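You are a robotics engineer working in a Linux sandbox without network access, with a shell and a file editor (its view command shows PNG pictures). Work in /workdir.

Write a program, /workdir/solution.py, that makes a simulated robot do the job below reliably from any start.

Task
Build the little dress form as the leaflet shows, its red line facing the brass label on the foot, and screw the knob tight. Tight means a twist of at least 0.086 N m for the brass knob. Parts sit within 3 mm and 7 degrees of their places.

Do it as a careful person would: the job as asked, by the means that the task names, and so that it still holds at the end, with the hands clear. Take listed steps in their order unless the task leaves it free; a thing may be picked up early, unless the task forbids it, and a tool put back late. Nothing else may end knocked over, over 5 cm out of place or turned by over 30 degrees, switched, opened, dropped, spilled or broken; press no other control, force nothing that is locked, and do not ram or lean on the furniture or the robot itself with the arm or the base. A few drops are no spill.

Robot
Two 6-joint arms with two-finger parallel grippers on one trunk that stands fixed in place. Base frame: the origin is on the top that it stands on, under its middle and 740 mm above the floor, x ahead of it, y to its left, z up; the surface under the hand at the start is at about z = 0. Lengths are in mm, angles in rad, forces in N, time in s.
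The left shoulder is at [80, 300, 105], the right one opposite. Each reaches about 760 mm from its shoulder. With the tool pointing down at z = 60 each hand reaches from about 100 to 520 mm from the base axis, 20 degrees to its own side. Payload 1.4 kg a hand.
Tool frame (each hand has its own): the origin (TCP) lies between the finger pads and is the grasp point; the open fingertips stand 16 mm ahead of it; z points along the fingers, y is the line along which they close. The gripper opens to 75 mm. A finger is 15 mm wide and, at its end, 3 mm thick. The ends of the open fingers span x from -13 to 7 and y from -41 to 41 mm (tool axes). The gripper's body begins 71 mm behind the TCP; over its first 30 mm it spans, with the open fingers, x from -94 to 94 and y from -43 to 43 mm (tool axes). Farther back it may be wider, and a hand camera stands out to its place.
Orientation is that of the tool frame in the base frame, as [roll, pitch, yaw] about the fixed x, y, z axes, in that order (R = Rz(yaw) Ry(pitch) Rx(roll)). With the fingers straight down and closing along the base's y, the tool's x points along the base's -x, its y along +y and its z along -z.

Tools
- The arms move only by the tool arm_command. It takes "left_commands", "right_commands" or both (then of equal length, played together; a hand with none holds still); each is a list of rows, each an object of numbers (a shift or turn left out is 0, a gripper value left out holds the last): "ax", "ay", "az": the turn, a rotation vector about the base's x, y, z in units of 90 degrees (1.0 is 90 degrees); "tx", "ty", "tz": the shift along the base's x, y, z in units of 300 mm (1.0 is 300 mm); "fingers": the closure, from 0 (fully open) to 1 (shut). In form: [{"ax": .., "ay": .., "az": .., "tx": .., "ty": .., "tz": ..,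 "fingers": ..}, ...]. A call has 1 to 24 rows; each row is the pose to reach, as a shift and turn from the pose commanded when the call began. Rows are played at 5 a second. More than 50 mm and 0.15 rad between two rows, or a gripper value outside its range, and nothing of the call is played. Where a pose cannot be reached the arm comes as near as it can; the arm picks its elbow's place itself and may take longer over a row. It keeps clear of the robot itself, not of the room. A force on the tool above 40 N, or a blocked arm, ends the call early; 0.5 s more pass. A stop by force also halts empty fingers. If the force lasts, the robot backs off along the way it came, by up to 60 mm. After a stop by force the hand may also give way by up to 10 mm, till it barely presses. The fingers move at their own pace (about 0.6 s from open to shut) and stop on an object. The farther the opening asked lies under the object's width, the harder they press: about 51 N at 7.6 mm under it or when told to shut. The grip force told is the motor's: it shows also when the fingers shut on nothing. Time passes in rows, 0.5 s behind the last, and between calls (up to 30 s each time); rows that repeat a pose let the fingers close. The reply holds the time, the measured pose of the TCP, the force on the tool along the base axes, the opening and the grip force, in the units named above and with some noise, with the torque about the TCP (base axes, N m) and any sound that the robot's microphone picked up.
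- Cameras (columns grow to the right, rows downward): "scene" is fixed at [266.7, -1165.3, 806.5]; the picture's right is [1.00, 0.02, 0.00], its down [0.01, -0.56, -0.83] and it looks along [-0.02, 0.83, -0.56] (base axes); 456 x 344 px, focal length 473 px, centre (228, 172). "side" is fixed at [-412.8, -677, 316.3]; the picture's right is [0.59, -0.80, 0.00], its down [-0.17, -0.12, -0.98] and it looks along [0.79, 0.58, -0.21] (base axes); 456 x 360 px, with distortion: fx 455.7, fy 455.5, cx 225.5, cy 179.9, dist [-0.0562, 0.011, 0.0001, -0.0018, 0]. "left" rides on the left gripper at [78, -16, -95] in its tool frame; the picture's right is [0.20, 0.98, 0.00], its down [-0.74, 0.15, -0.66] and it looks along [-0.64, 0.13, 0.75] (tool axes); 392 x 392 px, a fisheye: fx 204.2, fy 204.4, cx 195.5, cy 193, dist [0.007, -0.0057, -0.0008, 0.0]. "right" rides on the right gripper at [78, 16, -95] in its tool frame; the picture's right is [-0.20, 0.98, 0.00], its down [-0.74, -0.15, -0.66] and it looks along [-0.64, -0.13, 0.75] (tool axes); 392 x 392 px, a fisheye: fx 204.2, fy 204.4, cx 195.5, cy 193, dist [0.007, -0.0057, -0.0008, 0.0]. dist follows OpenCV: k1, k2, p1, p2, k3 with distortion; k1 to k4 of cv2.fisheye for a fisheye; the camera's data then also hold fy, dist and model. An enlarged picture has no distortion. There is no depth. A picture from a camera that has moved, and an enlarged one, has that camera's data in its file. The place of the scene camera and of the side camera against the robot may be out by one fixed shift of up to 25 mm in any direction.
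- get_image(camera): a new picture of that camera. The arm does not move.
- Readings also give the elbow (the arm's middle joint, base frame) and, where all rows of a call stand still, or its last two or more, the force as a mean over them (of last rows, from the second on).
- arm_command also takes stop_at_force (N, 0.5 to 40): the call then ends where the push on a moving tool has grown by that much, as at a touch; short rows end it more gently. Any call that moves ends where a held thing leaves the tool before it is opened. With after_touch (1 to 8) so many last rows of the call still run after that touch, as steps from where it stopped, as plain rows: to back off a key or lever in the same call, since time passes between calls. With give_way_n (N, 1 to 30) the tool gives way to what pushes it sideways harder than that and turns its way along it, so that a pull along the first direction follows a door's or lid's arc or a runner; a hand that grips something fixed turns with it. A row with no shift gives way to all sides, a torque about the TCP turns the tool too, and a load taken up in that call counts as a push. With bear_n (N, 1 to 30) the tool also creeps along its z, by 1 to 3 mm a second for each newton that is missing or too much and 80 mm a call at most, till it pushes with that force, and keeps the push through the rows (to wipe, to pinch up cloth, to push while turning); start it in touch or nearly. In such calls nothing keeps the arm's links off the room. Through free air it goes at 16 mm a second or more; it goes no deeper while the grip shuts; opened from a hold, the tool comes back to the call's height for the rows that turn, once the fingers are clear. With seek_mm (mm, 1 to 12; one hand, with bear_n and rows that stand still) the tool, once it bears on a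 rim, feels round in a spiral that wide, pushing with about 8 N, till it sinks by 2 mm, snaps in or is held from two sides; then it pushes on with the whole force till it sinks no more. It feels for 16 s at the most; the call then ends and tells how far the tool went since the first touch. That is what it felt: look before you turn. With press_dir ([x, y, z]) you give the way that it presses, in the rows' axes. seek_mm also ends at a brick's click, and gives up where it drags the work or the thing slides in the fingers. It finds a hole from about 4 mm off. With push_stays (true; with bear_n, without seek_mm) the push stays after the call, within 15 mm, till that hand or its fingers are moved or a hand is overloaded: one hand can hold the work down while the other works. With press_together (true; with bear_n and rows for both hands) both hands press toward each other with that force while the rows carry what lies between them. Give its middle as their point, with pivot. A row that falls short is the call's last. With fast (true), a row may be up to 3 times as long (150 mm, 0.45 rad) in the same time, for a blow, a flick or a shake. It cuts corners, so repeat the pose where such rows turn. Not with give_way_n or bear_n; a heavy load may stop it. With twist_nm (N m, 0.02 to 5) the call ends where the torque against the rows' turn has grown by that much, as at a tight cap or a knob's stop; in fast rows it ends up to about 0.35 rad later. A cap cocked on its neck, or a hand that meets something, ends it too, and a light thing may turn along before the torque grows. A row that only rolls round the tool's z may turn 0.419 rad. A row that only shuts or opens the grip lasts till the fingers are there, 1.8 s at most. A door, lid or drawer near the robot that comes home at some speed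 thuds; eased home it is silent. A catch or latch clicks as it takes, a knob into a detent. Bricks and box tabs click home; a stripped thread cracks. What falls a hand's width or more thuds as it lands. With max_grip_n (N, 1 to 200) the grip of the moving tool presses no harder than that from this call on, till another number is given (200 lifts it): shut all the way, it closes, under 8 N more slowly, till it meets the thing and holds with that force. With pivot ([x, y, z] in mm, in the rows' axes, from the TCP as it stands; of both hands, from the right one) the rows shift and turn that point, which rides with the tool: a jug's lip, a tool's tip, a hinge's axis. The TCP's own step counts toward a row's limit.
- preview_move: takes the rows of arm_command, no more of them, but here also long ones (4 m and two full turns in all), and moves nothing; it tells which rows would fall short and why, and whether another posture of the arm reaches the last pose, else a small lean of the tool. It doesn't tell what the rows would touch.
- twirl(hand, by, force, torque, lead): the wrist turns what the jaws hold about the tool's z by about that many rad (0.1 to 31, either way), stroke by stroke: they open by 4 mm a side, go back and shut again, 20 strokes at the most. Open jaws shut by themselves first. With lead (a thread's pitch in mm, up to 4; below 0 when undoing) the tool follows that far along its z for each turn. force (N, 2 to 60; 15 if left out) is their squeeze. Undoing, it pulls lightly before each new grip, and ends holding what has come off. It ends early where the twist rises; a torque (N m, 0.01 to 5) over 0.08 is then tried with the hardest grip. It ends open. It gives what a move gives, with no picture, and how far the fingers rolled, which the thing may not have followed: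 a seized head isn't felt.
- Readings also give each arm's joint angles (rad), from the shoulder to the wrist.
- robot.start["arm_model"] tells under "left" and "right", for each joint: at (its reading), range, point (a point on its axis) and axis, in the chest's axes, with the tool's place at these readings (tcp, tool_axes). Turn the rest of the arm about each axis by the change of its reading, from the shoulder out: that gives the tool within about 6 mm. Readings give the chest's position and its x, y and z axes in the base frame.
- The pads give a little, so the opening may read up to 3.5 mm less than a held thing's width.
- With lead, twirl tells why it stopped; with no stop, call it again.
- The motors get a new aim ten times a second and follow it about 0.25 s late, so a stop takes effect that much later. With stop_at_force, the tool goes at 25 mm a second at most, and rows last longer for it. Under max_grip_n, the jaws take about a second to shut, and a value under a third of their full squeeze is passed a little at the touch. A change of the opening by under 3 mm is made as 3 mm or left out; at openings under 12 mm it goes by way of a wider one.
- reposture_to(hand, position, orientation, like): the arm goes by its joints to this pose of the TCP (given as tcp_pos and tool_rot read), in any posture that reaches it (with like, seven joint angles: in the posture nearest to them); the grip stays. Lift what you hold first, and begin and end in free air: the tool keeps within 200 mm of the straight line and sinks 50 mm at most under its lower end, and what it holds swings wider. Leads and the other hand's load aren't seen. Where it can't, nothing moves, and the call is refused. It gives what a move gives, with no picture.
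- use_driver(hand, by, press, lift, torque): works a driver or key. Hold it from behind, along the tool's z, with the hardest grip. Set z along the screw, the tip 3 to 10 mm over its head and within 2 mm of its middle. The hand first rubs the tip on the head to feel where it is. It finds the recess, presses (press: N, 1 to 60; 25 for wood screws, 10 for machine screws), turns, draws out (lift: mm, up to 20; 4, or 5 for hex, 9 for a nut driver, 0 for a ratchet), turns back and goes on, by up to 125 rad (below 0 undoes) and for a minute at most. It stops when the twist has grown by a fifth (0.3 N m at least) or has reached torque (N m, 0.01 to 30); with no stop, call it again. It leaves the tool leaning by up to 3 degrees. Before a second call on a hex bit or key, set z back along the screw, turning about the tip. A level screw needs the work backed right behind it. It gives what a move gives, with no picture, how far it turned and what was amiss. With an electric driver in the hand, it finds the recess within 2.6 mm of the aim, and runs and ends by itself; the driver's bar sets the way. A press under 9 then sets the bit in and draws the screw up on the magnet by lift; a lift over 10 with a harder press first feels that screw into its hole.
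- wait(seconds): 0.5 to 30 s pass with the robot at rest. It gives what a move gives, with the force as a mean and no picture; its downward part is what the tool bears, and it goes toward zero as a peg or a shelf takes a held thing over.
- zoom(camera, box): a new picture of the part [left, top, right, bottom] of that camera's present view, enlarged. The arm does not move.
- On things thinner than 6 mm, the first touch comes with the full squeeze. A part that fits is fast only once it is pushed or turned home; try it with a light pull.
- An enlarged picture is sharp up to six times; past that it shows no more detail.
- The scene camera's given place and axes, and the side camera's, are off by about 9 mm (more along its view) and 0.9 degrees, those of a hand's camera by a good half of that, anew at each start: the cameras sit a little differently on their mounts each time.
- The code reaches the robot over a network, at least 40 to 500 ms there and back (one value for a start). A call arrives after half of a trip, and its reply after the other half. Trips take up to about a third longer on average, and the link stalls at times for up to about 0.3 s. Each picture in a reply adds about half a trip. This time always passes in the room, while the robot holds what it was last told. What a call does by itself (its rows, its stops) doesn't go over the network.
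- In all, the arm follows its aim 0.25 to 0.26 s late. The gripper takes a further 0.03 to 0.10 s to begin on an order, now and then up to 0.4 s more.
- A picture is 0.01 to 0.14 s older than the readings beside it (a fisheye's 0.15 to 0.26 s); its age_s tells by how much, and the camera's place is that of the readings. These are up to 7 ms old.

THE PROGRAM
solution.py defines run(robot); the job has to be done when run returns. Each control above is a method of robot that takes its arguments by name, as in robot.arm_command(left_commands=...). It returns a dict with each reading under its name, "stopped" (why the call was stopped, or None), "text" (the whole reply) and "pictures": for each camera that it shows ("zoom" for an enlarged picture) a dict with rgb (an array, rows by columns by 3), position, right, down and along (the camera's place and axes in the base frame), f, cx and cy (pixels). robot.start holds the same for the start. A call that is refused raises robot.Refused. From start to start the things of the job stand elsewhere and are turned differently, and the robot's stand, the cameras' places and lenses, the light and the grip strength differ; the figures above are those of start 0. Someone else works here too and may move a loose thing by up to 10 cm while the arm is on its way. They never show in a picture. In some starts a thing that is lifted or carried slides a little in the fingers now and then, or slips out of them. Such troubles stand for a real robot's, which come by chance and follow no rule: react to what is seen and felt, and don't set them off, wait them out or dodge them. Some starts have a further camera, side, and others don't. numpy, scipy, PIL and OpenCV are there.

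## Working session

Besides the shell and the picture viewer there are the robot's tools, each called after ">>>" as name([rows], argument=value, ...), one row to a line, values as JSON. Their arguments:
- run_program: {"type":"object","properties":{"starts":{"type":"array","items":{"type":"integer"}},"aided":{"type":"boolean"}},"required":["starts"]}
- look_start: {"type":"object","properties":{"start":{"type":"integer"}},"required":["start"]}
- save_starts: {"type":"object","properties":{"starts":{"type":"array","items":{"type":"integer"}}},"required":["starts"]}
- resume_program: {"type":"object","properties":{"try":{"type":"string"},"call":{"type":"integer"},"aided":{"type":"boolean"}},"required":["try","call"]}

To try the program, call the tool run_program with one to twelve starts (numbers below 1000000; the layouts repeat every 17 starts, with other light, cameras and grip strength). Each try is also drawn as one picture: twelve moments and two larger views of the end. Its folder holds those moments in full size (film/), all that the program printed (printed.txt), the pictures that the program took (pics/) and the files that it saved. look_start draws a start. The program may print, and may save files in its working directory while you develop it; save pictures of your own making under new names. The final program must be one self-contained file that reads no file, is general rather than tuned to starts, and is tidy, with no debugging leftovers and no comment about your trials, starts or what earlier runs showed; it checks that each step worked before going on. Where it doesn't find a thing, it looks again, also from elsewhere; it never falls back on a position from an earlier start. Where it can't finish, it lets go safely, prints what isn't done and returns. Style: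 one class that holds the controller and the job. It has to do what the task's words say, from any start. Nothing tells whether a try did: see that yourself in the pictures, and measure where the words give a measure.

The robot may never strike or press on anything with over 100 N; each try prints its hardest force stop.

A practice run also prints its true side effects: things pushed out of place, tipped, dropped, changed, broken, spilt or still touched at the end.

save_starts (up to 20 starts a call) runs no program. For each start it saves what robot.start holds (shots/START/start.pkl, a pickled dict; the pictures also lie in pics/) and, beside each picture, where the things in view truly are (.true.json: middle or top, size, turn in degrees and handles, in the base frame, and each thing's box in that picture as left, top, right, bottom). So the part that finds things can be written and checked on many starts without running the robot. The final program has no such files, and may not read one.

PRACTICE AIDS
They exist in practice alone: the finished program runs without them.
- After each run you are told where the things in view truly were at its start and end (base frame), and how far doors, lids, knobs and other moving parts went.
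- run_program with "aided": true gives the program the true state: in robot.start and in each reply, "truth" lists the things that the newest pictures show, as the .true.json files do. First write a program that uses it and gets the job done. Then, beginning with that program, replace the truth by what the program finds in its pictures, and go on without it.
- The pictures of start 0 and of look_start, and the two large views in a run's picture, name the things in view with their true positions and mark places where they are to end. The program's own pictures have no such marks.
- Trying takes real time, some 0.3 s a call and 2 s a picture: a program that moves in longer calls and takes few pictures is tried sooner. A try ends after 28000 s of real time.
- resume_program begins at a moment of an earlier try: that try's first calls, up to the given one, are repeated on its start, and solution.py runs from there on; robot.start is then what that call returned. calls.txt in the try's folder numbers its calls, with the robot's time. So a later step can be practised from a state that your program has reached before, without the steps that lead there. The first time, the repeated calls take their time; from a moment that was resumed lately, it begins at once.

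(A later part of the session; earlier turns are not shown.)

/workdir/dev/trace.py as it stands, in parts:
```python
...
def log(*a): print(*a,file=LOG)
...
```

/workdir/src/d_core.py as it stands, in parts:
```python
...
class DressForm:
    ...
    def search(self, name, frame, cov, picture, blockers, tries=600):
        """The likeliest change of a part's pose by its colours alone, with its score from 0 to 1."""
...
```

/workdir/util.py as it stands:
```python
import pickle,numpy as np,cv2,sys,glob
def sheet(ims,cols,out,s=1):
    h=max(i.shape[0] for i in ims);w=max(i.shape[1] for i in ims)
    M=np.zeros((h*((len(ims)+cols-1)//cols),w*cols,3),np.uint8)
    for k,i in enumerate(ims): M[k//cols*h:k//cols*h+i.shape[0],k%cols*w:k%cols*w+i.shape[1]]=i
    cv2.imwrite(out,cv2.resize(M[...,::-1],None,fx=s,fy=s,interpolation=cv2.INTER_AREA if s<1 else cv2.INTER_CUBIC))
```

```bash
cd /workdir && cat src/f_*.py; cat dev/tools.py dev/trace.py dev/full.py
```

```text
    # ------------------------------------------------------------ finding the parts

    def loose(self):
        """The parts that stand on the table by themselves."""
        return [name for name in ORDER if name not in self.built[1:] and name not in self.holder]

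    def missing(self):
        return [name for name in self.loose() if name not in self.poses]

    def past_robot(self, hand, points):
        """Which points in the base frame no link of the robot hides from a hand's camera."""
        eye, other = self.tool(hand, True)[0][:3, 3], self.other(hand)
        own = [part[:11] for part in self.balls(hand, self.arms[hand].angles)]
        middles, radii = (np.concatenate(group) for group in zip(
            own, self.balls(other, self.arms[other].angles, loaded=False), (BODY_BALLS[:, :3], BODY_BALLS[:, 3])))
        ray = points - eye
        along = (unit(ray) @ (middles - eye).T).clip(0, np.linalg.norm(ray, axis=1)[:, None])
        square = ((middles - eye) ** 2).sum(1) - 2 * along * (unit(ray) @ (middles - eye).T) + along ** 2
        return (square > radii ** 2).all(1)

    def open_table(self, hand, picture):
        """A mask of the pixels that look down at the table past the robot and the known parts."""
        camera = self.tool(hand, True)[0]
        pixels = np.stack(np.meshgrid(*[np.arange(0.5, size, 2) for size in picture.size]), -1)
        sight = rays(picture, pixels.reshape(-1, 2))
        drop = -sight @ camera[2, :3]
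        free = (drop > 0.3) & shows(picture, pixels, 1).ravel()
        points = sight[free] * (camera[2, 3] / drop[free])[:, None]
        free[free] = self.unblocked(points, self.blockers(hand)) & self.past_robot(hand, carry(camera, points))
        mask = cv2.resize(free.reshape(pixels.shape[:2]).astype(np.float32), picture.size.tolist())
        return cv2.erode(mask, np.ones((3, 3)))

    def candidates(self, hand, picture):
        """Spots where a missing part's paint shows amid the table's: (score, name, x, y), the best first."""
        camera, mask, found = self.tool(hand, True)[0], self.open_table(hand, picture), []
        near = np.hypot(np.linalg.norm(CELLS - camera[:2, 3], axis=-1), camera[2, 3]) < 500
        table = likeness(picture.colour, PAINT['table'], 5)
        for name in self.missing():
            paint, height, inner, outer = MARKS[name]
            layers = np.dstack([likeness(picture.colour, PAINT[paint]) * (1 - table) * mask, table * mask, mask])
            own, bare, seen = from_above(picture, camera, layers, height)
            own, bare, seen = ring_mean(own, 0, inner), ring_mean(bare, outer, outer + 12), ring_mean(seen, outer, outer + 12)
            bare /= seen + 0.01
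            score = own * np.minimum(bare, 0.8) * (near & (own > 0.45) & (seen > 0.4))
            peaks = (score > 0) & (score == cv2.dilate(score, np.ones((15, 15))))
            peaks &= bare > (0.6 if len(self.missing()) > 2 else 0.4)
            found += sorted(((score[i, j], name, *CELLS[i, j]) for i, j in np.argwhere(peaks)), reverse=True)[:3]
        return sorted(found, reverse=True)

    def fit_anew(self, name, spot, hand, picture):
        """The best fit of a part that rests on the table near a spot, and whether it tells the part's front."""
        blockers = self.blockers(hand)

        def trial(seed, turn):
            self.believe(name, seed, on_table(seed, 6, turn))
            frame, jacobian = self.in_view(name, hand)
            del self.poses[name]
            return Record(name=name, seed=seed, frame=frame, cov=jacobian @ self.cov @ jacobian.T)

        def judged(t, change):
            t.fit = self.match(name, t.frame, t.cov, picture, blockers, change)
            t.quality = t.fit.quality if t.fit and t.fit.share > 0.7 else 0
            t.front = t.quality and self.front_shown(name, t.frame @ pose(t.fit.change), picture, blockers)
            t.worth = t.quality + 0.3 * t.front
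            return t

        trials = [trial(at(*spot) @ rest, 0.2) for rest in resting_poses(name)]
        found = sorted(((t, *self.search(name, t.frame, t.cov, picture, blockers, 400)) for t in trials), key=lambda f: -f[2])
        best = max((judged(t, change) for t, change, _ in found[:3]), key=lambda t: t.worth)
        best.clear = best.front > 0.2 or name not in ['foot'] + KEYED[1:]
        if name in KEYED[1:] and best.quality > 0.5:
            flip = at(y=2 * self.shapes[name][0].middle[1], yaw=np.pi)
            change = step_of(inverse(flip) @ pose(best.fit.change) @ flip)
            rival, best = sorted([best, judged(trial(best.seed @ flip, 0.2), change)], key=lambda t: t.worth)
            best.clear = best.worth > rival.worth + 0.15 and best.front > -0.1
        return best

    def front_shown(self, name, frame, picture, blockers):
        """From -1 to 1: whether the red line, or the foot's label, lies where the part's pose has it."""
        def colours(solid, faces, across):
            points = carry(frame, solid.centres[faces, None] + np.outer(across, [1, 0, 0]))
            middles = points[:, len(across) // 2]
            facing = -(solid.normals[faces] @ frame[:3, :3].T * unit(middles)).sum(1)
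            seen = (facing > 0.2) & shows(picture, project(picture, middles)) & self.unblocked(middles, blockers)
            return sample(picture.colour, project(picture, points))[seen]

        if name == 'foot':
            return likeness(colours(self.shapes[name][2], [-1], np.arange(-20, 21, 5)), PAINT['label']).sum() / 4.5 - 1
        if name not in KEYED[1:]:
            return 0
        solid, votes = self.shapes[name][0], []
        line = np.flatnonzero((solid.paints == PAINT['red']) & (np.roll(solid.paints, 1) == PAINT['cream']))
        for faces in (line, line - 20):
            green = colours(solid, faces, np.arange(-7, 8))[..., 2]
            contrast = np.sort(green)[:, 7] - green[:, 4:11].min(1)
            votes.append(((contrast - 0.13) / 0.08).clip(-1, 1).sum() / 2)
        return np.clip(votes[0] - votes[1], -1, 1)

    def discover(self, hand, picture):
        """Looks closely at whatever may be a missing part, and takes it in if its shape and its front are clear."""
        spots = self.candidates(hand, picture)
        while spots:
            spot = np.array(spots[0][2:])
            here = [s for s in spots if np.hypot(*(s[2:] - spot)) < 32]
            spots = [s for s in spots if s not in here]
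            here = [s for s in here if s[1] not in self.poses]
            if not here:
                continue
            box = np.meshgrid(*np.outer([1, 1], [-1, 1]) * (max(MARKS[s[1]][3] for s in here) + 5), [0, 45])
            close = self.picture(hand, np.stack(box, -1).reshape(-1, 3) + [*spot, 0])
            best = max((self.fit_anew(s[1], s[2:], hand, close) for s in here), key=lambda trial: trial.quality)
            if best.quality > 0.7:
                self.hints[best.name] = np.r_[spot, 0]
            if best.quality > 0.8 and best.clear:
                self.believe(best.name, best.seed, on_table(best.seed, 100, 1))
                self.absorb(best.fit, self.in_view(best.name, hand)[1])
                for name in self.built[1:] if best.name == 'foot' else ():
                    self.expect_seated(name)

    def review(self, hand, picture):
        """Checks the loose parts in a wide picture and seeks the missing ones; true if none had moved."""
        eye, gone = self.tool(hand, True)[0][:3, 3], []
        distances = {name: np.linalg.norm(self.poses[name][:3, 3] - eye) for name in self.loose() if name in self.poses}
        for name in sorted(distances, key=lambda n: distances[n] / MARKS[n][3]):
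            if (distances[name] < 500 and self.past_robot(hand, self.corners(name)).all()
                    and self.measure(name, hand, picture) is False):
                gone.append(name)
        gone = [name for name in gone if self.look_at(hand, [name], self.corners(name, 12))[0] is False]
        gone = [name for name in gone if name != 'foot' or len(self.built) < 4]
        for name in gone:
            self.lose(name)
        if self.missing():
            self.discover(hand, picture)
        return not gone

    def survey(self):
        """Looks over the whole table, which also calibrates the arms and shows where the cards stand."""
        views = []
        for hand, arm in self.arms.items():
            self.regain(hand)
            data = self.robot.get_image(camera=hand)['pictures'][hand]
            arm.table = np.median(log_colour(data['rgb'])[20:150, 60:330].reshape(-1, 3), 0)
            arm.lens = as_picture(data, arm.table)
            self.glide(hand, at(x=-40, z=55) @ self.tool(hand)[0] @ at(pitch=-0.2))
        for hand, side in SIDES.items():
            for x, y, yaw, tilt in SURVEY:
                if self.travel(hand, angles_for(hand, at(x, y * side, 180) @ pointing(yaw * side * DEG, tilt * DEG))):
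                    picture = self.picture(hand)
                    self.review(hand, picture)
                    views.append((hand, self.arms[hand].angles, picture, self.open_table(hand, picture)))
            self.park(hand)
        self.views = views
        self.map_table(views)

    def map_table(self, views):
        """Finds the cards and the side wall: they hide the table's top in all the wide pictures."""
        layers = 0
        for hand, angles, picture, mask in views:
            camera = true_tool(hand, angles, self.arms[hand].errors) @ true_mount(hand, self.arms[hand].errors)
            layers += from_above(picture, camera, np.dstack([likeness(picture.colour, PAINT['table']) * mask, mask]), 0)
        hidden, xs, ys = layers[0] < 0.42 * layers[1], CELLS[:, 0, 0], CELLS[0, :, 1]
        beside = hidden[(xs > 60) & (xs < 420)].mean(0) > 0.7
        self.wall = ys[beside & (ys > 450)].min(initial=ys[-1])
        deep = cv2.erode(np.uint8(hidden), np.ones((150 // CELL, 1)), anchor=(0, 0)) > 0
        fronts = np.where(deep & ~beside & (xs[:, None] > 380), xs[:, None], 999).min(0)
        self.cards = []
        for first, last in runs_of(fronts < 680):
            if last - first > 60 // CELL:
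                pieces = np.array_split(np.arange(first, last), (last - first) * CELL // 100 + 1)
                self.cards += [(fronts[piece].min() - 5, ys[piece[0]] - 3, ys[piece[-1]] + 3) for piece in pieces]

    def find_missing(self):
        """Seeks each missing part near where it was last seen, then all over the table, from ever other sides."""
        for attempt in range(60):
            if not self.missing():
                return
            hint = self.hints.get(self.missing()[0])
            if hint is None or attempt % 8 > 3:
                hint = self.random.uniform([100, -520, 0], [560, 520, 0])
            side = unit(self.random.normal(size=3) * [1, 1, 0])
            for hand in sorted(SIDES, key=lambda h: -SIDES[h] * hint[1] + self.random.normal() * 100):
                self.park(self.other(hand))
                view = self.viewpoint(hand, hint * [1, 1, 0], np.array([42, 54, 66]) * DEG, [240, 300, 360],
                                      lambda toward: toward @ side)
                if view is not None and self.travel(hand, view):
                    self.review(hand, self.picture(hand))
                    break
        require(not self.missing(), 'not found: ' + ', '.join(self.missing()))

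import pickle
np.set_printoptions(precision=2, suppress=True, linewidth=200)
LONG={'iron foot':'foot','felt ring':'ring','turned sleeve':'sleeve','oval plate':'plate','neck disc':'disc','brass knob':'knob'}
def short(n): return LONG.get(n,n.split()[0])
def truth_pose(t):
    T=at(*t['centre'],yaw=t['yaw']*DEG)
    if t['name']=='brass knob': return T@at(yaw=-90*DEG)@at(roll=90*DEG)@at(z=-14)
    T[2,3]=0;return T
def save(name,rgb): cv2.imwrite(name+'.png',rgb[...,::-1])
def drawn(pic,fits,scale=2):
    im=cv2.resize(pic.rgb,None,fx=scale,fy=scale,interpolation=cv2.INTER_CUBIC)
    for f in fits:
        if f is None: continue
        for u,w in zip(f.edges.pixel,f.trust):
            cv2.circle(im,tuple(np.round(((u+.5)*scale-.5)*16).astype(int).tolist()),14,(0,255,0) if w>.4 else (255,0,255),-1,cv2.LINE_AA,4)
    return im
def aided_init(s):
    for t in s.robot.start['truth']:
        n=short(t['name'])
        if n in ORDER: s.believe(n,truth_pose(t),[1.5,1.5,.05,.001,.001,.02] if n!='knob' else [1.5,.05,1.5,.001,.1,.001])
    for h,arm in s.arms.items():
        d=s.robot.start['pictures'][h];arm.table=np.median(log_colour(d['rgb'])[30:150,60:330].reshape(-1,3),0);arm.lens=as_picture(d,arm.table);del arm.lens.rgb,arm.lens.colour
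def look_all(s,h,tag=None):
    pic=s.picture(h);F=[];out=[]
    for n in sorted(s.poses,key=lambda n:np.linalg.norm(s.in_view(n,h)[0][:3,3])/max(x.radius for x in s.shapes[n])):
        s.fit=None;r=s.measure(n,h,pic)
        if r is not None: F.append(s.fit);out.append('%s%s %.2f'%('' if r else '!',n,s.fit.quality if s.fit else -1))
    if tag: save(tag,drawn(pic,F));print(tag,' '.join(out))
    return pic
def goto(s,h,T,**k):
    q=s.angles_to(h,T)
    if room_in_joints(q)<.02: return False
    return s.follow(h,[q],**k)
def line(s,h,T,**k):
    q=s.line_to(h,T)
    if room_in_joints(q).min()<.02: print('unreachable line',h,T[:3,3],q[-1]);return False
    return s.follow(h,q,**k)
def calib(s):
    for h in SIDES:
        s.regain(h);g=SIDES[h];look_all(s,h)
        for i,(p,yaw,tilt) in enumerate([((330,300,230),0,25),((350,150,220),-50,30),((350,380,220),40,30),((300,120,200),-20,15),((380,280,200),-80,45),((300,330,250),0,30)]):
            goto(s,h,at(p[0],p[1]*g,p[2])@pointing(yaw*DEG*g,tilt*DEG));look_all(s,h)
def box(s,n,pad=6):
    P=np.vstack([x.points for x in s.shapes[n]]);lo,hi=P.min(0)-pad,P.max(0)+pad
    return carry(s.part(n)[0],np.array([[x,y,z] for x in(lo[0],hi[0]) for y in(lo[1],hi[1]) for z in(lo[2],hi[2])]))
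def hold(s,h,n,spread=(1,1,1,.02,.02,.03)):
    tool,jt=s.tool(h);part,jp=s.part(n);rel=inverse(tool)@part
    s.believe(n,rel,spread,jp-adjoint(inverse(rel))@jt);s.holder[n]=h
def letgo(s,n,spread=(1,1,1,.01,.01,.03)):
    part,jp=s.part(n);s.believe(n,part,spread,jp);del s.holder[n]
def aided_cards(s):
    s.cards=[]
    for t in s.robot.start['truth']:
        if t['size'][0]>200:
            w=t['size'][0]/2
            for a in np.linspace(-w,w,5)[:-1]:
                P=carry(at(*t['centre'],yaw=t['yaw']*DEG),np.array([[a,-t['size'][1]/2,0],[a+w/2,-t['size'][1]/2,0]]));s.cards.append((P[:,0].min(),P[:,1].min(),P[:,1].max()))

import time
LOG=open('log.txt','w',buffering=1)
VIEWS=open('views.pkl','wb')
def log(*a): print(*a,file=LOG)
class Counted:
    def __init__(s,robot): s._r=robot;s.calls=0;s.start=robot.start;s.Refused=robot.Refused
    def __getattr__(s,k):
        def f(**a):
            s.calls+=1;return getattr(s._r,k)(**a)
        return f
SKIP=('robot','reading','last','fits','tried','shapes','finger','palm','line','views')
class Traced(DressForm):
    def __init__(s,robot):
        super().__init__(Counted(robot))
        if 'STATE' in globals():
            import base64,zlib
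            s.robot.calls,d=pickle.loads(zlib.decompress(base64.b64decode(STATE)));s.__dict__.update(d)
    def mark(s):
        import zlib
        open('state%d.pkl'%s.robot.calls,'wb').write(zlib.compress(pickle.dumps((s.robot.calls,{k:v for k,v in s.__dict__.items() if k not in SKIP}))));return '#%d'%s.robot.calls
    depth=0;shots=0;keep=True;fits=[];last=None;line=[]
    def say(s,*a):
        s.flush();log('%6.0f'%s.reading['clock'],' '*s.depth+' '.join(str(x) for x in a))
    def flush(s):
        if s.last is not None:
            if s.keep: cv2.imwrite('p%03d.jpg'%s.shots,drawn(s.last,s.fits)[...,::-1],[1,88])
            if s.line: log('      ',' '*s.depth+'p%03d'%s.shots,' '.join(s.line))
        s.last=None;s.fits=[];s.line=[]
    def picture(s,hand,points=None):
        s.flush();s.shots+=1;s.last=super().picture(hand,points);s.line=[hand[0]];return s.last
    def match(s,*a):
        f=super().match(*a);s.tried.append(f);return f
    tried=[];record=()
    def measure(s,name,hand,picture,least=0.55):
        s.tried=[];r=super().measure(name,hand,picture,least)
        f=max([f for f in s.tried if f],key=lambda f:f.quality,default=None)
        if r and picture.lens is None and name in s.record: pickle.dump((name,hand,dict(s.holder),s.in_view(name,hand)[0],picture.colour.astype(np.float16),picture.focal,picture.centre,[(b,g) for _,b,g in s.blockers(hand,name)[:2]],{n:s.in_view(n,hand)[0] for n in s.poses},{h:(inverse(s.tool(hand,True)[0])@s.tool(h)[0],s.gap(h)) for h in SIDES}),VIEWS);VIEWS.flush()
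        if f: s.fits.append(f);s.line.append('%s%s %.2f'%({True:'',False:'!',None:'?'}[r],name[:4],f.quality))
        return r
    def take_reading(s,reply):
        super().take_reading(reply)
        if reply.get('stopped'): s.say('STOPPED',reply['stopped'])
        if 'out of reach' in reply['text']: s.say('OUT OF REACH')
        for l in reply['text'].split('\n'):
            if 'sound' in l.lower() or 'heard' in l.lower(): s.say('SOUND',l[:150])
    def rel(s,name):
        return (step_of(inverse(s.seat(name)[0])@s.part(name)[0]@at(yaw=0 if name not in ROUND+('plate',) else -np.round(yaw_of(inverse(s.seat(name)[0])@s.part(name)[0])/(15*DEG))*15*DEG))*[1,1,1,57.3,57.3,57.3])
    def watch(s,name,hands):
        r=super().watch(name,hands);s.say('watch',r,s.rel(name),'F',s.reading[hands[0]+'_contact_force']);return r
    def seated(s,name,hands):
        s.say('before',s.rel(name));r=super().seated(name,hands);s.say('seated',r,s.rel(name));return r
    def set_jaws(s,hand,gap,force=200):
        r=super().set_jaws(hand,gap,force)
        if force<100: s.say('gap',s.gap(hand),s.reading[hand+'_finger_force'])
        return r
    def press(s,hand,*a,**k):
        r=super().press(hand,*a,**k);n=[n for n in s.holder if s.holder[n]==hand];s.say('press',a[1:],k or '','%.1f'%r,n and s.rel(n[0]),'F',s.reading[hand+'_contact_force']);return r
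    def glide(s,hand,tool,pace=15.,**k):
        r=super().glide(hand,tool,pace,**k);n=[n for n in s.holder if s.holder[n]==hand]
        if pace==3 or not r: s.say('glide',r,n and s.rel(n[0]),'F',s.reading[hand+'_contact_force'])
        return r
    def plan(s,name):
        m=s.mark();p=super().plan(name)
        s.say('plan',name,m,s.poses[name][:3,3],p and '%s tilt %d w %.0f score %.2f'%(p.hand,180-tilt_of(p.grip)/DEG,p.width,p.score),p and p.place is not None and p.place[:2,3]);return p
def traced(name,always):
    f=getattr(DressForm,name)
    def g(s,*a,**k):
        if always: s.say(name,*[x for x in a if isinstance(x,str)],s.mark());s.depth+=1
        r=f(s,*a,**k)
        if always: s.depth-=1
        if r is False or (r is None and name in('viewpoint','route')): s.say(name,'FAILED',*[x for x in a if isinstance(x,str)])
        return r
    setattr(Traced,name,g)
for n in 'pick set_down put_on lose survey screw'.split():
    if hasattr(DressForm,n): traced(n,True)
for n in 'move settle align lower still_held viewpoint route confirm'.split():
    if hasattr(DressForm,n): traced(n,False)
def logged(name,fmt):
    f=getattr(DressForm,name)
    def g(s,*a,**k):
        r=f(s,*a,**k);x=fmt(s,r,a,k)
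        if x: s.say(name,*x)
        return r
    setattr(Traced,name,g)
logged('knob_gap',lambda s,r,a,k:['%.2f'%r,s.poses['knob'][:3,3],len(a[0])])
logged('twists',lambda s,r,a,k:[r/DEG,'foot %.1f'%(yaw_of(s.poses['foot'])/DEG),(inverse(s.poses['foot'])@s.poses['shoulder'])[:2,3]])
logged('swing',lambda s,r,a,k:'twist_nm' in k and [r,s.reading[a[0]+'_wrist_torque'],s.reading[a[0]+'_contact_force'],s.mark()])
traced('straighten',True)
def _fit_anew(s,name,spot,hand,picture):
    s.tried=[];t=DressForm.fit_anew(s,name,spot,hand,picture)
    if t.quality>.5: s.fits.append(t.fit)
    s.line.append('<%s %d,%d q%.2f f%.1f%s>'%(name[:4],*spot,t.quality,t.front,'' if t.clear else '?'));return t
Traced.fit_anew=_fit_anew
logged('map_table',lambda s,r,a,k:[s.wall,np.array(s.cards).tolist()])

def truths(s):
    return {short(t['name']):t for cam in ('scene',) for t in s.robot.get_image(camera=cam).get('truth',[])}
class Full(Traced):
    def lose(s,name):
        t=truths(s).get(name);s.say('TRUE',name,'held' if name in s.holder else '',s.part(name)[0][:3,3],t and (t['centre'],t['yaw'],'tilt',t['tilt']));super().lose(name)
def run(robot):
    s=Full(robot);t=time.process_time()
    for step in (s.build,s.withdraw):
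        try: step()
        except (Unfinished,robot.Refused) as e: print('NOT DONE',e);s.say('NOT DONE',e)
    s.say('end',s.mark(),'cpu %d'%(time.process_time()-t))
```

```bash
cd /workdir && ./lg 34 4 | head -80; ls runs | tail -20
```

```text
     0 survey #0
    69  map_table 735 [[541, -249, -159], [541, -162, -72], [538, -75, 12], [520, 186, 282], [517, 279, 375], [511, 372, 465]
    69 plan ring #60 [148.45 117.65   0.  ] right tilt 33 w 54 score 1.00 False
    69 pick ring #60
    86  STOPPED stopped in row 3 (right hand): the held thing left the tool; the commanded pose is now the measured one
    87  gap 48.2 3.3
    88 put_on ring #74
   100  watch True [ -0.07   3.45  67.67   9.57 -13.48  -3.85] F [1.9, 2.6, 2.3]
   100  align FAILED ring
   100 put_on FAILED ring
   100 set_down ring #83
   114 plan ring #92 [148.45 117.65   0.  ] right tilt 33 w 54 score 1.00 False
   114 pick ring #92
   133  STOPPED stopped in row 5 (right hand): the held thing left the tool; the commanded pose is now the measured one
   134  gap 48.3 1.8
   135 put_on ring #107
   146  watch True [  1.61   3.79  70.21  10.45 -11.68  -5.47] F [1.8, 2.5, 1.3]
   146  align FAILED ring
   146 put_on FAILED ring
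   146 set_down ring #116
   161 plan ring #125 [148.45 117.65   0.  ] right tilt 33 w 54 score 1.00 False
   161 pick ring #125
   180  gap 49.9 0.1
   181 put_on ring #141
   188  TRUE ring held [409.32  93.06  95.6 ] ([147.0, 116.0, 9.0], -135.0, 'tilt', 0)
   188  lose ring #149
   191  still_held FAILED ring
   191 put_on FAILED ring
   206 plan ring #161 [147.92 116.31   0.02] right tilt 33 w 54 score 0.99 False
   206 pick ring #161
   206  move FAILED left
   233  gap 47.4 2.4
   234 put_on ring #177
   245  watch True [ -1.58   3.78  69.31   9.12 -15.86   4.03] F [1.9, 1.8, 0.9]
   245  align FAILED ring
   245 put_on FAILED ring
   245 set_down ring #186
   260 plan ring #195 [147.92 116.31   0.02] right tilt 33 w 54 score 0.99 False
   260 pick ring #195
   279  gap 47.5 2.2
   280 put_on ring #209
   291  watch True [ -0.28   1.56  68.63  10.45 -13.87   0.12] F [2.1, 2.0, 0.3]
   291  align FAILED ring
   291 put_on FAILED ring
   291 set_down ring #218
   306 plan ring #227 [147.92 116.31   0.02] right tilt 33 w 54 score 0.99 False
   306 pick ring #227
   325  gap 49.9 0.1
   327 put_on ring #243
   339  watch False [ 18.69  -5.92  92.05 -29.99   2.92  -3.62] F [1.8, 2.3, 1.2]
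   339  watch True [ 17.68 -16.74  96.8  -48.85   6.42 -16.68] F [1.8, 2.3, 1.2]
   362  press (2, 2)  3.4 [ 0.16  1.09 66.16  0.02 -0.12  0.01] F [-0.5, -0.6, 2.1]
   369  press (2, 2)  4.4 [-0.85  0.18 64.31 -0.08 -0.    0.07] F [-0.7, 0.0, 1.6]
   372  press (2, 2)  3.7 [ 0.6   0.11 65.95  0.05  0.01  0.25] F [0.5, 0.3, 1.1]
   372  watch False [ 2.09  2.71 65.59  0.29  0.11  0.49] F [0.5, 0.3, 1.1]
   372  watch False [ 6.34  3.76 64.02  3.61 -1.96  0.  ] F [0.5, 0.3, 1.1]
   372  align FAILED ring
   372 put_on FAILED ring
   372 NOT DONE there is no place to set the ring down
   372 NOT DONE there is no place to set the ring down
   372 end #278 cpu 25
024_start2
024_start4
024_start5
025_start0
026_start0
027_start0
028_start0
029_start0
030_start0
031_start0
032_start0
033_start0
033_start3
033_start5
034_start1
034_start2
034_start4
034_start5
034_start6
034_start7
```

```bash
cd /workdir && cat sh.py ed.py sim.py; for k in 1 2 7; do echo == $k; ./lg 34 $k | head -50; done
```

```text
import sys,glob,cv2
from util import sheet
ims=[];d=None
for a in sys.argv[1:]:
    if '_' in a: d='runs/%03d_start%s'%(int(a.split('_')[0]),a.split('_')[1])
    else: ims.append(cv2.imread('%s/p%03d.jpg'%(d,int(a)))[...,::-1])
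sheet(ims,min(3,len(ims)) if len(ims)!=4 else 2,'v/a.png',0.66 if len(ims)>2 else 1)
import re
def sub(path, old, new):
    t=open(path).read(); assert t.count(old)==1,(path,old,t.count(old)); open(path,'w').write(t.replace(old,new))
def method(path,name,new):
    t=open(path).read()
    m=re.search(r'    def %s\(.*?(?=\n    def |\n    @static|\n    # ---|\Z)'%name,t,re.S);assert m,name
    open(path,'w').write(t[:m.start()]+(new.strip('\n')+'\n' if new else '')+t[m.end()+(not new):])
A,B,C,D,E,F,G,H='src/a_head.py src/b_math.py src/c_shape.py src/d_core.py src/e_plan.py src/f_find.py src/g_handle.py src/h_job.py'.split()
import pickle,json,glob,sys,time
exec(''.join(open(f).read() for f in sorted(glob.glob('src/[a-z]_*.py'))));exec(open('dev/tools.py').read())
def truth(k):
    T={}
    for f in glob.glob(f'shots/{k}/pics/*.true.json'):
        for t in json.load(open(f))['things']: T[t['name']]=t
    return list(T.values())
def fake(k):
    st=pickle.load(open(f'shots/{k}/start.pkl','rb'));st['truth']=truth(k)
    s=DressForm(Record(start=st));aided_init(s);aided_cards(s)
    return s
== 1
     0 survey #0
    83  map_table 681 [[556, -252, -165], [565, -168, -81], [577, -84, 0], [556, 162, 252], [550, 249, 339], [541, 336, 426],
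    83 plan ring #54 [539.99  98.04   0.01] left tilt 33 w 54 score 0.99 False
    83 pick ring #54
   103  STOPPED stopped in row 3 (left hand): the held thing left the tool; the commanded pose is now the measured one
   104  gap 48.1 1.8
   106 put_on ring #68
   119  watch True [ 0.24 -2.79 66.49 -1.37  0.26  3.85] F [0.0, 0.9, 1.2]
   127  press (2, 2)  2.9 [ 0.41  0.76 66.21  0.31  0.1  -0.04] F [0.5, 0.5, 0.8]
   135  press (2, 2)  3.7 [-0.31  0.13 66.77 -0.   -0.1   0.05] F [1.1, 0.6, 0.7]
   135  watch True [-0.49  0.28 66.65  0.06 -0.24 -0.37] F [1.1, 0.6, 0.7]
   138  press (3, 2)  8.5 [-0.08  0.5  58.12  0.12 -0.24 -0.35] F [-0.3, 0.2, 0.5]
   140  press (6, 3)  17.2 [-0.26  0.62 40.92  0.01 -0.21 -0.3 ] F [0.7, 0.0, 1.7]
   142  press (6, 3)  17.2 [-0.26  0.82 23.73  0.14 -0.08 -0.28] F [0.4, 0.3, 1.1]
   144  press (6, 3)  17.7 [-0.25  1.09  6.04  0.01 -0.05 -0.26] F [0.9, 0.1, 0.8]
   145  press (2, 3)  4.6 [ 0.13  0.93  1.43  0.12 -0.03 -0.24] F [-0.2, 0.2, 0.8]
   147  press (2, 3)  1.9 [-0.07  1.67 -0.47  0.41  0.   -0.21] F [-1.3, 2.2, 4.5]
   152  before [-0.07  1.67 -0.47  0.41  0.   -0.21]
   152  seated True [ 0.07  0.12 -0.12  0.02 -0.14 -0.03]
== 2
     0 survey #0
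    71  map_table 747 [[499, -339, -246], [502, -249, -156], [508, -159, -66], [544, 243, 345], [547, 342, 441], [550, 438, 5
    71 plan ring #56 [383.01   6.36  -0.02] left tilt 33 w 54 score 1.00 False
    71 pick ring #56
    89  STOPPED stopped in row 7 (left hand): the held thing left the tool; the commanded pose is now the measured one
    90  gap 48.1 1.7
    91 put_on ring #69
   105  watch True [ 2.39 -1.01 74.17 -0.07  0.09 -1.54] F [0.9, 1.0, 0.5]
   110  press (2, 2)  3.9 [ 0.39  0.42 66.67 -0.1   0.16  0.03] F [0.5, -0.2, 0.8]
   117  press (2, 2)  3.5 [ 0.71  0.29 65.42 -0.17  0.05  0.07] F [0.9, 0.7, 1.1]
   120  press (2, 2)  4.8 [ 1.07 -0.57 64.14  0.06 -0.08  0.15] F [1.3, -1.5, 0.5]
   123  press (2, 2)  4.1 [ 0.91  0.2  65.48 -0.12 -0.05 -0.03] F [2.1, -0.5, 0.7]
   123  watch True [ 0.47  0.02 64.48 -0.05  0.03  1.09] F [2.1, -0.5, 0.7]
   125  press (3, 2)  6.2 [-0.04  0.45 58.29  0.05  0.32  1.13] F [0.7, -0.1, 0.6]
   127  press (6, 3)  14.9 [-0.57  0.56 43.44  0.3   0.87  1.1 ] F [0.2, 0.5, 1.2]
   129  press (6, 3)  15.9 [-0.45  0.79 27.52  0.46  1.16  1.04] F [0.5, 0.1, 1.2]
   131  press (6, 3)  17.8 [-0.73  0.24  9.72  0.46  1.17  1.16] F [-0.2, 0.2, 2.3]
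   132  press (4, 3)  9.9 [-1.27  0.42 -0.19  0.51  1.41  1.18] F [-0.5, 0.6, 3.0]
   137  before [-1.27  0.42 -0.19  0.51  1.41  1.18]
   137  seated True [-0.11  0.12 -0.12 -0.25 -0.08 -1.43]
== 7
     0 survey #0
    80  map_table 723 [[376, -753, -678], [556, -291, -201], [553, -204, -114], [553, -117, -27], [523, 132, 225], [556, 222,
    80 plan ring #68 [522.82  47.32  -0.02] left tilt 33 w 54 score 0.99 False
    80 pick ring #68
    99  gap 48.7 3.2
   100 put_on ring #81
   112  watch True [ 0.35  1.37 73.29  0.32 -0.71  0.25] F [1.9, -0.3, 0.7]
   123  press (2, 2)  4.3 [ 0.28  0.44 65.2   0.05 -0.21 -0.09] F [0.3, 0.1, 0.2]
   123  watch True [ 0.35  0.34 65.7   0.14 -0.15 -1.21] F [0.3, 0.1, 0.2]
   126  press (3, 2)  4.3 [-1.23 -1.61 61.47 -0.34  0.24 -1.18] F [0.7, 0.3, 2.8]
   126  STOPPED stopped in row 1 (left hand): the held thing left the tool; the commanded pose is now the measured one
   128  STOPPED stopped (left hand): the held thing left the tool; the commanded pose is now the measured one
   128  glide False [-1.55 -2.79 60.89 -0.53  0.61 -0.82] F [-0.5, 0.7, 0.2]
   130  glide True [-2.07 -1.85 60.43 -0.4   0.4   2.42] F [-0.7, 1.5, -0.2]
   133  glide True [-1.96 -1.85 60.43 -0.29  0.79 -2.  ] F [1.5, -2.1, 0.9]
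   134  STOPPED stopped in row 4 (left hand): the held thing left the tool; the commanded pose is now the measured one
   135  glide False [-1.8  -2.04 60.63 -0.3   0.91 -1.13] F [0.4, -1.3, 0.2]
   137  STOPPED stopped in row 6 (left hand): the held thing left the tool; the commanded pose is now the measured one
   138  glide False [-3.32 -0.65 60.12 -0.1   0.64 -3.7 ] F [0.7, 0.0, 0.0]
   138  lower FAILED ring
   140  watch True [-2.08 -0.72 69.2   0.21  0.53 -3.97] F [0.0, 0.3, -0.1]
   145  press (2, 2)  3.5 [-0.11 -0.43 66.52  0.19 -0.18  0.16] F [-0.1, -0.5, 0.4]
   145  watch True [ 1.09 -1.01 65.65  0.3  -0.23  0.54] F [-0.1, -0.5, 0.4]
   153  press (2, 2)  2.3 [-1.55 -0.7  66.46 -0.22  0.41  0.11] F [0.2, 0.0, 0.6]
   161  watch True [-1.16 -1.36 71.64  0.25 -0.01  0.36] F [-0.6, -0.1, 0.6]
   173  press (2, 2)  4.5 [ 0.38  1.2  65.75 -0.03 -0.01 -0.09] F [-0.5, 1.3, 1.3]
   179  watch True [ 1.62 -0.14 70.99  0.98 -0.35  0.44] F [0.8, 0.7, 0.9]
   183  press (2, 2)  4.5 [ 0.99  0.39 65.74  0.03 -0.13 -0.26] F [0.4, -0.1, 1.6]
   186  press (2, 2)  1.1 [-0.19  0.16 67.01  0.16 -0.31  0.  ] F [-0.4, 0.6, 0.9]
   186  watch True [-0.09  0.52 66.78  1.08 -0.76  0.12] F [-0.4, 0.6, 0.9]
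   188  press (3, 2)  6.5 [-0.81  0.24 60.27  1.01 -0.57  0.06] F [-0.8, 0.1, 0.1]
   190  glide True [-1.82 -0.37 57.88 -0.13  0.3  -0.13] F [2.0, -1.3, 1.8]
   192  press (6, 3)  2.6 [-1.85 -0.68 55.35 -0.65  0.59 -0.28] F [1.5, 0.0, 2.8]
   194  press (6, 3)  2.5 [-1.5  -0.71 52.92 -0.76  0.57 -0.27] F [1.6, -0.1, 2.1]
   196  press (6, 3)  3.4 [-1.62 -0.77 49.57 -1.    0.75 -0.28] F [1.0, -0.3, 1.6]
   198  press (6, 3)  5.9 [-1.54 -0.68 43.72 -1.24  0.98 -0.31] F [1.0, 0.4, 2.3]
   200  press (6, 3)  4.1 [-1.52 -0.89 39.63 -1.5   1.17 -0.26] F [1.0, -0.3, 1.7]
   202  press (6, 3)  5.1 [-1.3  -1.02 34.62 -1.88  1.34 -0.27] F [0.1, 0.0, 2.0]
   204  press (6, 3)  3.9 [-1.42 -1.24 30.77 -2.16  1.6  -0.31] F [-0.9, -0.1, 2.2]
   206  press (6, 3)  3.3 [-1.42 -1.18 27.45 -2.23  1.66 -0.31] F [-0.3, 0.8, 2.4]
   208  press (6, 3)  3.7 [-1.61 -1.27 23.73 -2.3   1.71 -0.31] F [-0.6, 0.9, 2.0]
   209  press (6, 3)  2.9 [-1.63 -1.45 20.86 -2.4   1.77 -0.31] F [-0.4, 0.1, 2.8]
   211  press (6, 3)  3.8 [-1.56 -1.68 17.04 -2.4   1.78 -0.31] F [0.1, 0.5, 2.9]
   213  press (6, 3)  2.9 [-1.67 -1.58 14.19 -2.49  1.84 -0.31] F [-0.9, 1.1, 2.3]
   215  press (5, 3)  2.8 [-1.21 -1.44 11.37 -2.52  1.86 -0.31] F [-1.3, 0.6, 3.7]
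   217  press (4, 3)  1.9 [-1.55 -1.66  9.48 -2.59  1.91 -0.32] F [-1.7, -0.3, 3.3]
   218  press (3, 3)  2.1 [-1.43 -1.54  7.41 -2.49  1.84 -0.31] F [-0.1, 0.6, 2.3]
   219  press (3, 3)  2.3 [-1.23 -1.55  5.14 -2.49  1.85 -0.31] F [-0.6, 0.7, 2.5]
   220  press (2, 3)  2.1 [-1.34 -1.38  3.08 -2.59  1.91 -0.32] F [-0.6, -0.7, 3.3]
   222  press (2, 3)  0.9 [-1.43 -1.49  2.21 -2.59  1.91 -0.32] F [-0.8, 0.1, 2.5]
```

```bash
cd /workdir && python sh.py 34_4 40 41 42 43 44 45; grep -n -E 'p0(3[89]|4[0-6])' runs/034_start4/log.txt
```

```text
42:        p038 r ring 0.99
43:        p039 r ring 0.99
46:       p040 r ring 0.83
48:        p041 r foot 0.96 bust 0.76 wais 0.92 seat 0.84
49:        p042 r !ring 0.28
50:        p043 r ring 0.91
51:        p044 r ring 0.77 foot 0.99
52:        p045 l ring 1.00 foot 0.84
57:        p046 r foot 0.97 bust 0.84 neck 1.00
```

View /workdir/v/a.png

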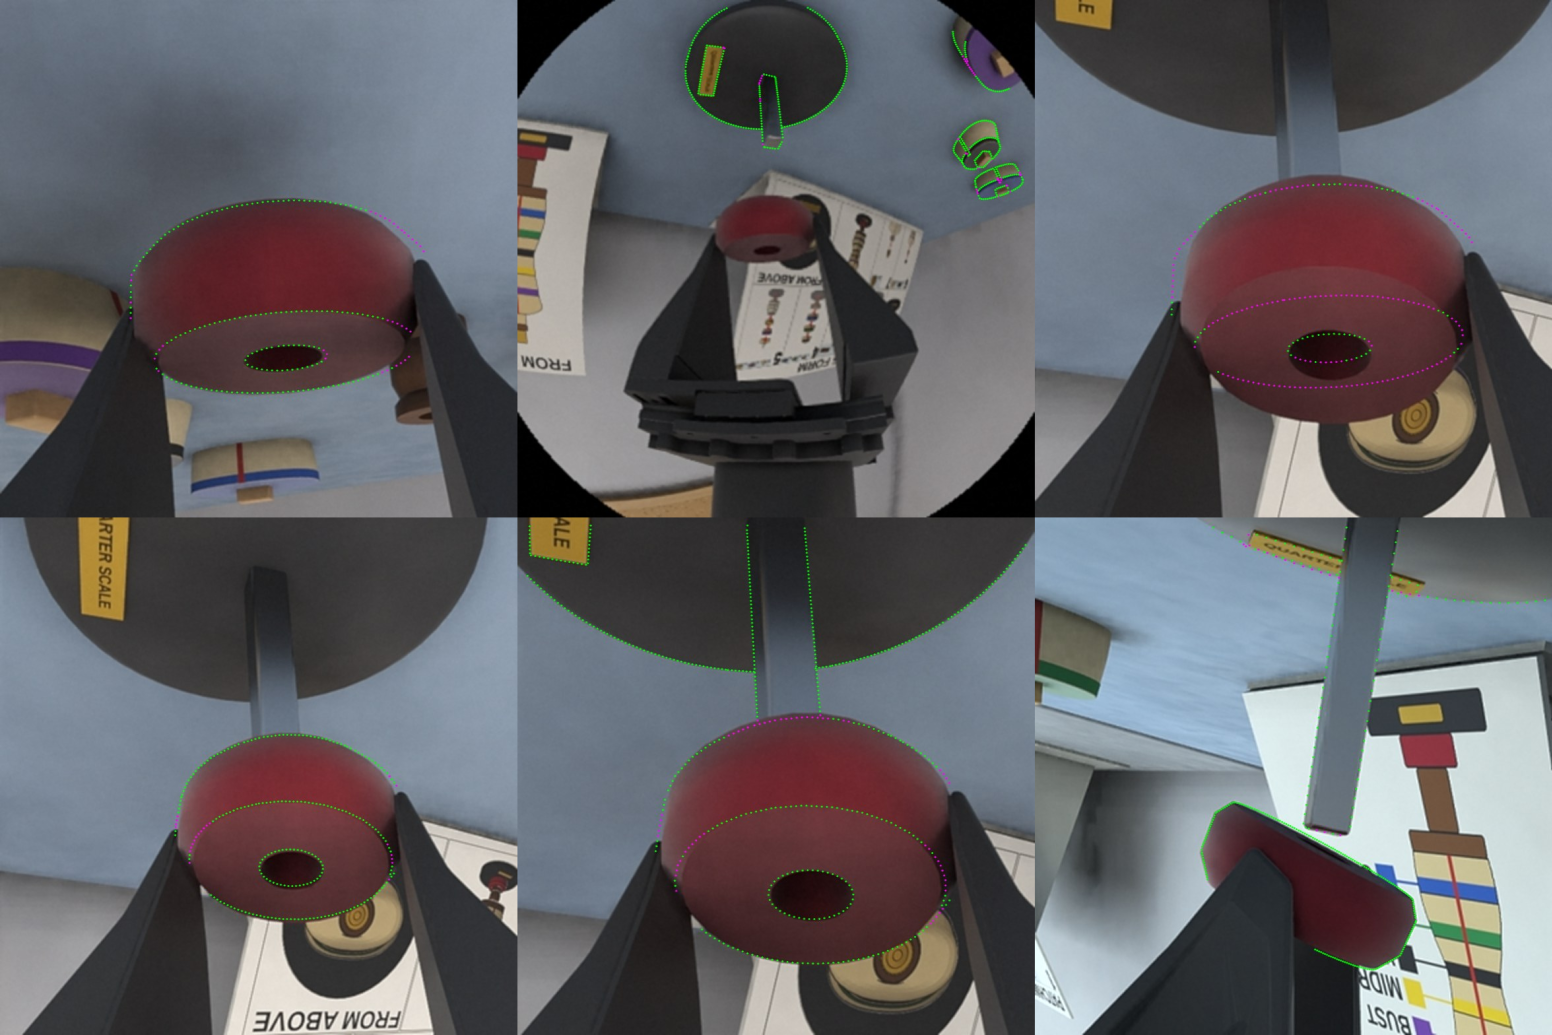

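```bash
cd /workdir && ls runs/034_start4 | grep -v '^p[0-9]' | head -40; sed -n 70,86p runs/034_start4/calls.txt | cut -c1-200; ls runs/034_start4/pics | head -5; ls runs/034_start4/pics | wc -l
```

```text
calls.txt
film
film.png
log.txt
pics
printed.txt
solution.py
state0.pkl
state107.pkl
state116.pkl
state125.pkl
state141.pkl
state149.pkl
state161.pkl
state177.pkl
state186.pkl
state195.pkl
state209.pkl
state218.pkl
state227.pkl
state243.pkl
state278.pkl
state60.pkl
state74.pkl
state83.pkl
state92.pkl
views.pkl
70 83.8 s arm_command
71 85.8 s arm_command
72 86.7 s reposture_to
73 88.1 s arm_command
74 88.2 s zoom
75 90.3 s arm_command
76 92.8 s arm_command
77 92.9 s get_image
78 94.3 s arm_command
79 94.5 s zoom
80 94.8 s zoom
81 100.0 s arm_command
82 100.2 s zoom
83 100.5 s zoom
84 102.4 s arm_command
85 104.9 s arm_command
86 105.0 s get_image
000_left.json
000_left.png
000_right.json
000_right.png
000_scene.json
254
```

```bash
cd /workdir && python - <<'E'
import re,glob,collections
# fit qualities of the first picture after a grip
out=collections.defaultdict(list)
for f in sorted(glob.glob('runs/0[23]*/log.txt')):
    L=open(f).read().split('\n');cur=None
    for i,l in enumerate(L):
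        m=re.search(r'pick (\w+)',l)
        if m and 'FAILED' not in l: cur=m.group(1)
        if re.search(r' gap \d',l) and cur:
            for l2 in L[i+1:i+4]:
                m=re.search(r'p\d+ [lr] ([!?]?)%s (\d\.\d\d)$'%cur[:4],l2)
                if m: out[cur].append(float(m.group(2)));break
for k,v in out.items(): print(k,sorted(v))
E
sed -n 1,400p runs/034_start4/log.txt | sed -n '/pick ring #125/,/plan ring #161/p' | cut -c1-150
```

```text
ring [0.08, 0.1, 0.76, 0.82, 0.83, 0.86, 0.87, 0.89, 0.89, 0.9, 0.9, 0.93, 0.94, 0.95, 0.95, 0.95, 0.96, 0.96, 0.96, 0.96, 0.97, 0.98, 1.0]
sleeve [0.76, 0.95, 0.96, 0.96, 0.99, 0.99, 0.99, 1.0, 1.0]
plate [0.95, 0.95, 0.95, 0.95, 0.96, 0.97, 0.98, 0.98, 0.99]
seat [0.9, 0.92, 0.95, 0.96, 0.96, 0.96, 0.97, 0.98, 0.98]
hip [0.9, 0.91, 0.93, 0.94, 0.95, 0.95, 0.95, 0.96, 0.96, 0.97, 0.97, 0.98, 0.98]
waist [0.94, 0.95, 0.95, 0.95, 0.95, 0.98, 0.98, 0.98, 0.99]
midriff [0.9, 0.92, 0.93, 0.93, 0.95, 0.96, 0.96, 0.96, 0.97, 0.97, 0.97, 0.97, 0.97, 0.98, 0.98]
bust [0.93, 0.94, 0.94, 0.95, 0.96, 0.96, 0.96, 0.97, 0.97, 0.98, 0.98, 0.98, 0.99]
shoulder [0.97, 0.99, 0.99, 1.0, 1.0, 1.0]
neck [0.98, 0.99, 1.0, 1.0]
disc [0.99, 0.99, 0.99, 0.99, 1.0, 1.0]
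knob [0.83, 0.92, 0.95]
   161 pick ring #125
        p059 r foot 0.95 bust 0.84 ring 0.82 wais 0.78 neck 0.97 slee 0.87
        p060 r ring 1.00
        p061 r ring 1.00
   180  gap 49.9 0.1
        p062 r !ring 0.10
        p063 r !ring 0.12
       p064 r ring 0.89
   181 put_on ring #141
        p065 r foot 0.95 bust 0.74 wais 0.93 seat 0.81
        p066 r !ring 0.11
        p067 r !ring 0.12
        p068 r !ring 0.51
   188  TRUE ring held [409.32  93.06  95.6 ] ([147.0, 116.0, 9.0], -135.0, 'tilt', 0)
   188  lose ring #149
   191  still_held FAILED ring
   191 put_on FAILED ring
       p069 l foot 0.76 shou 0.96 neck 0.98
       p070 l <ring 540,201 q0.39 f0.0>
       p071 l <ring 555,-150 q0.16 f0.0>
       p072 l <ring 552,0 q0.21 f0.0>
       p073 l foot 0.87 bust 0.93 shou 1.00 neck 0.94
       p074 l <ring 141,111 q0.99 f0.0>
   206 plan ring #161 [147.92 116.31   0.02] right tilt 33 w 54 score 0.99 False
```

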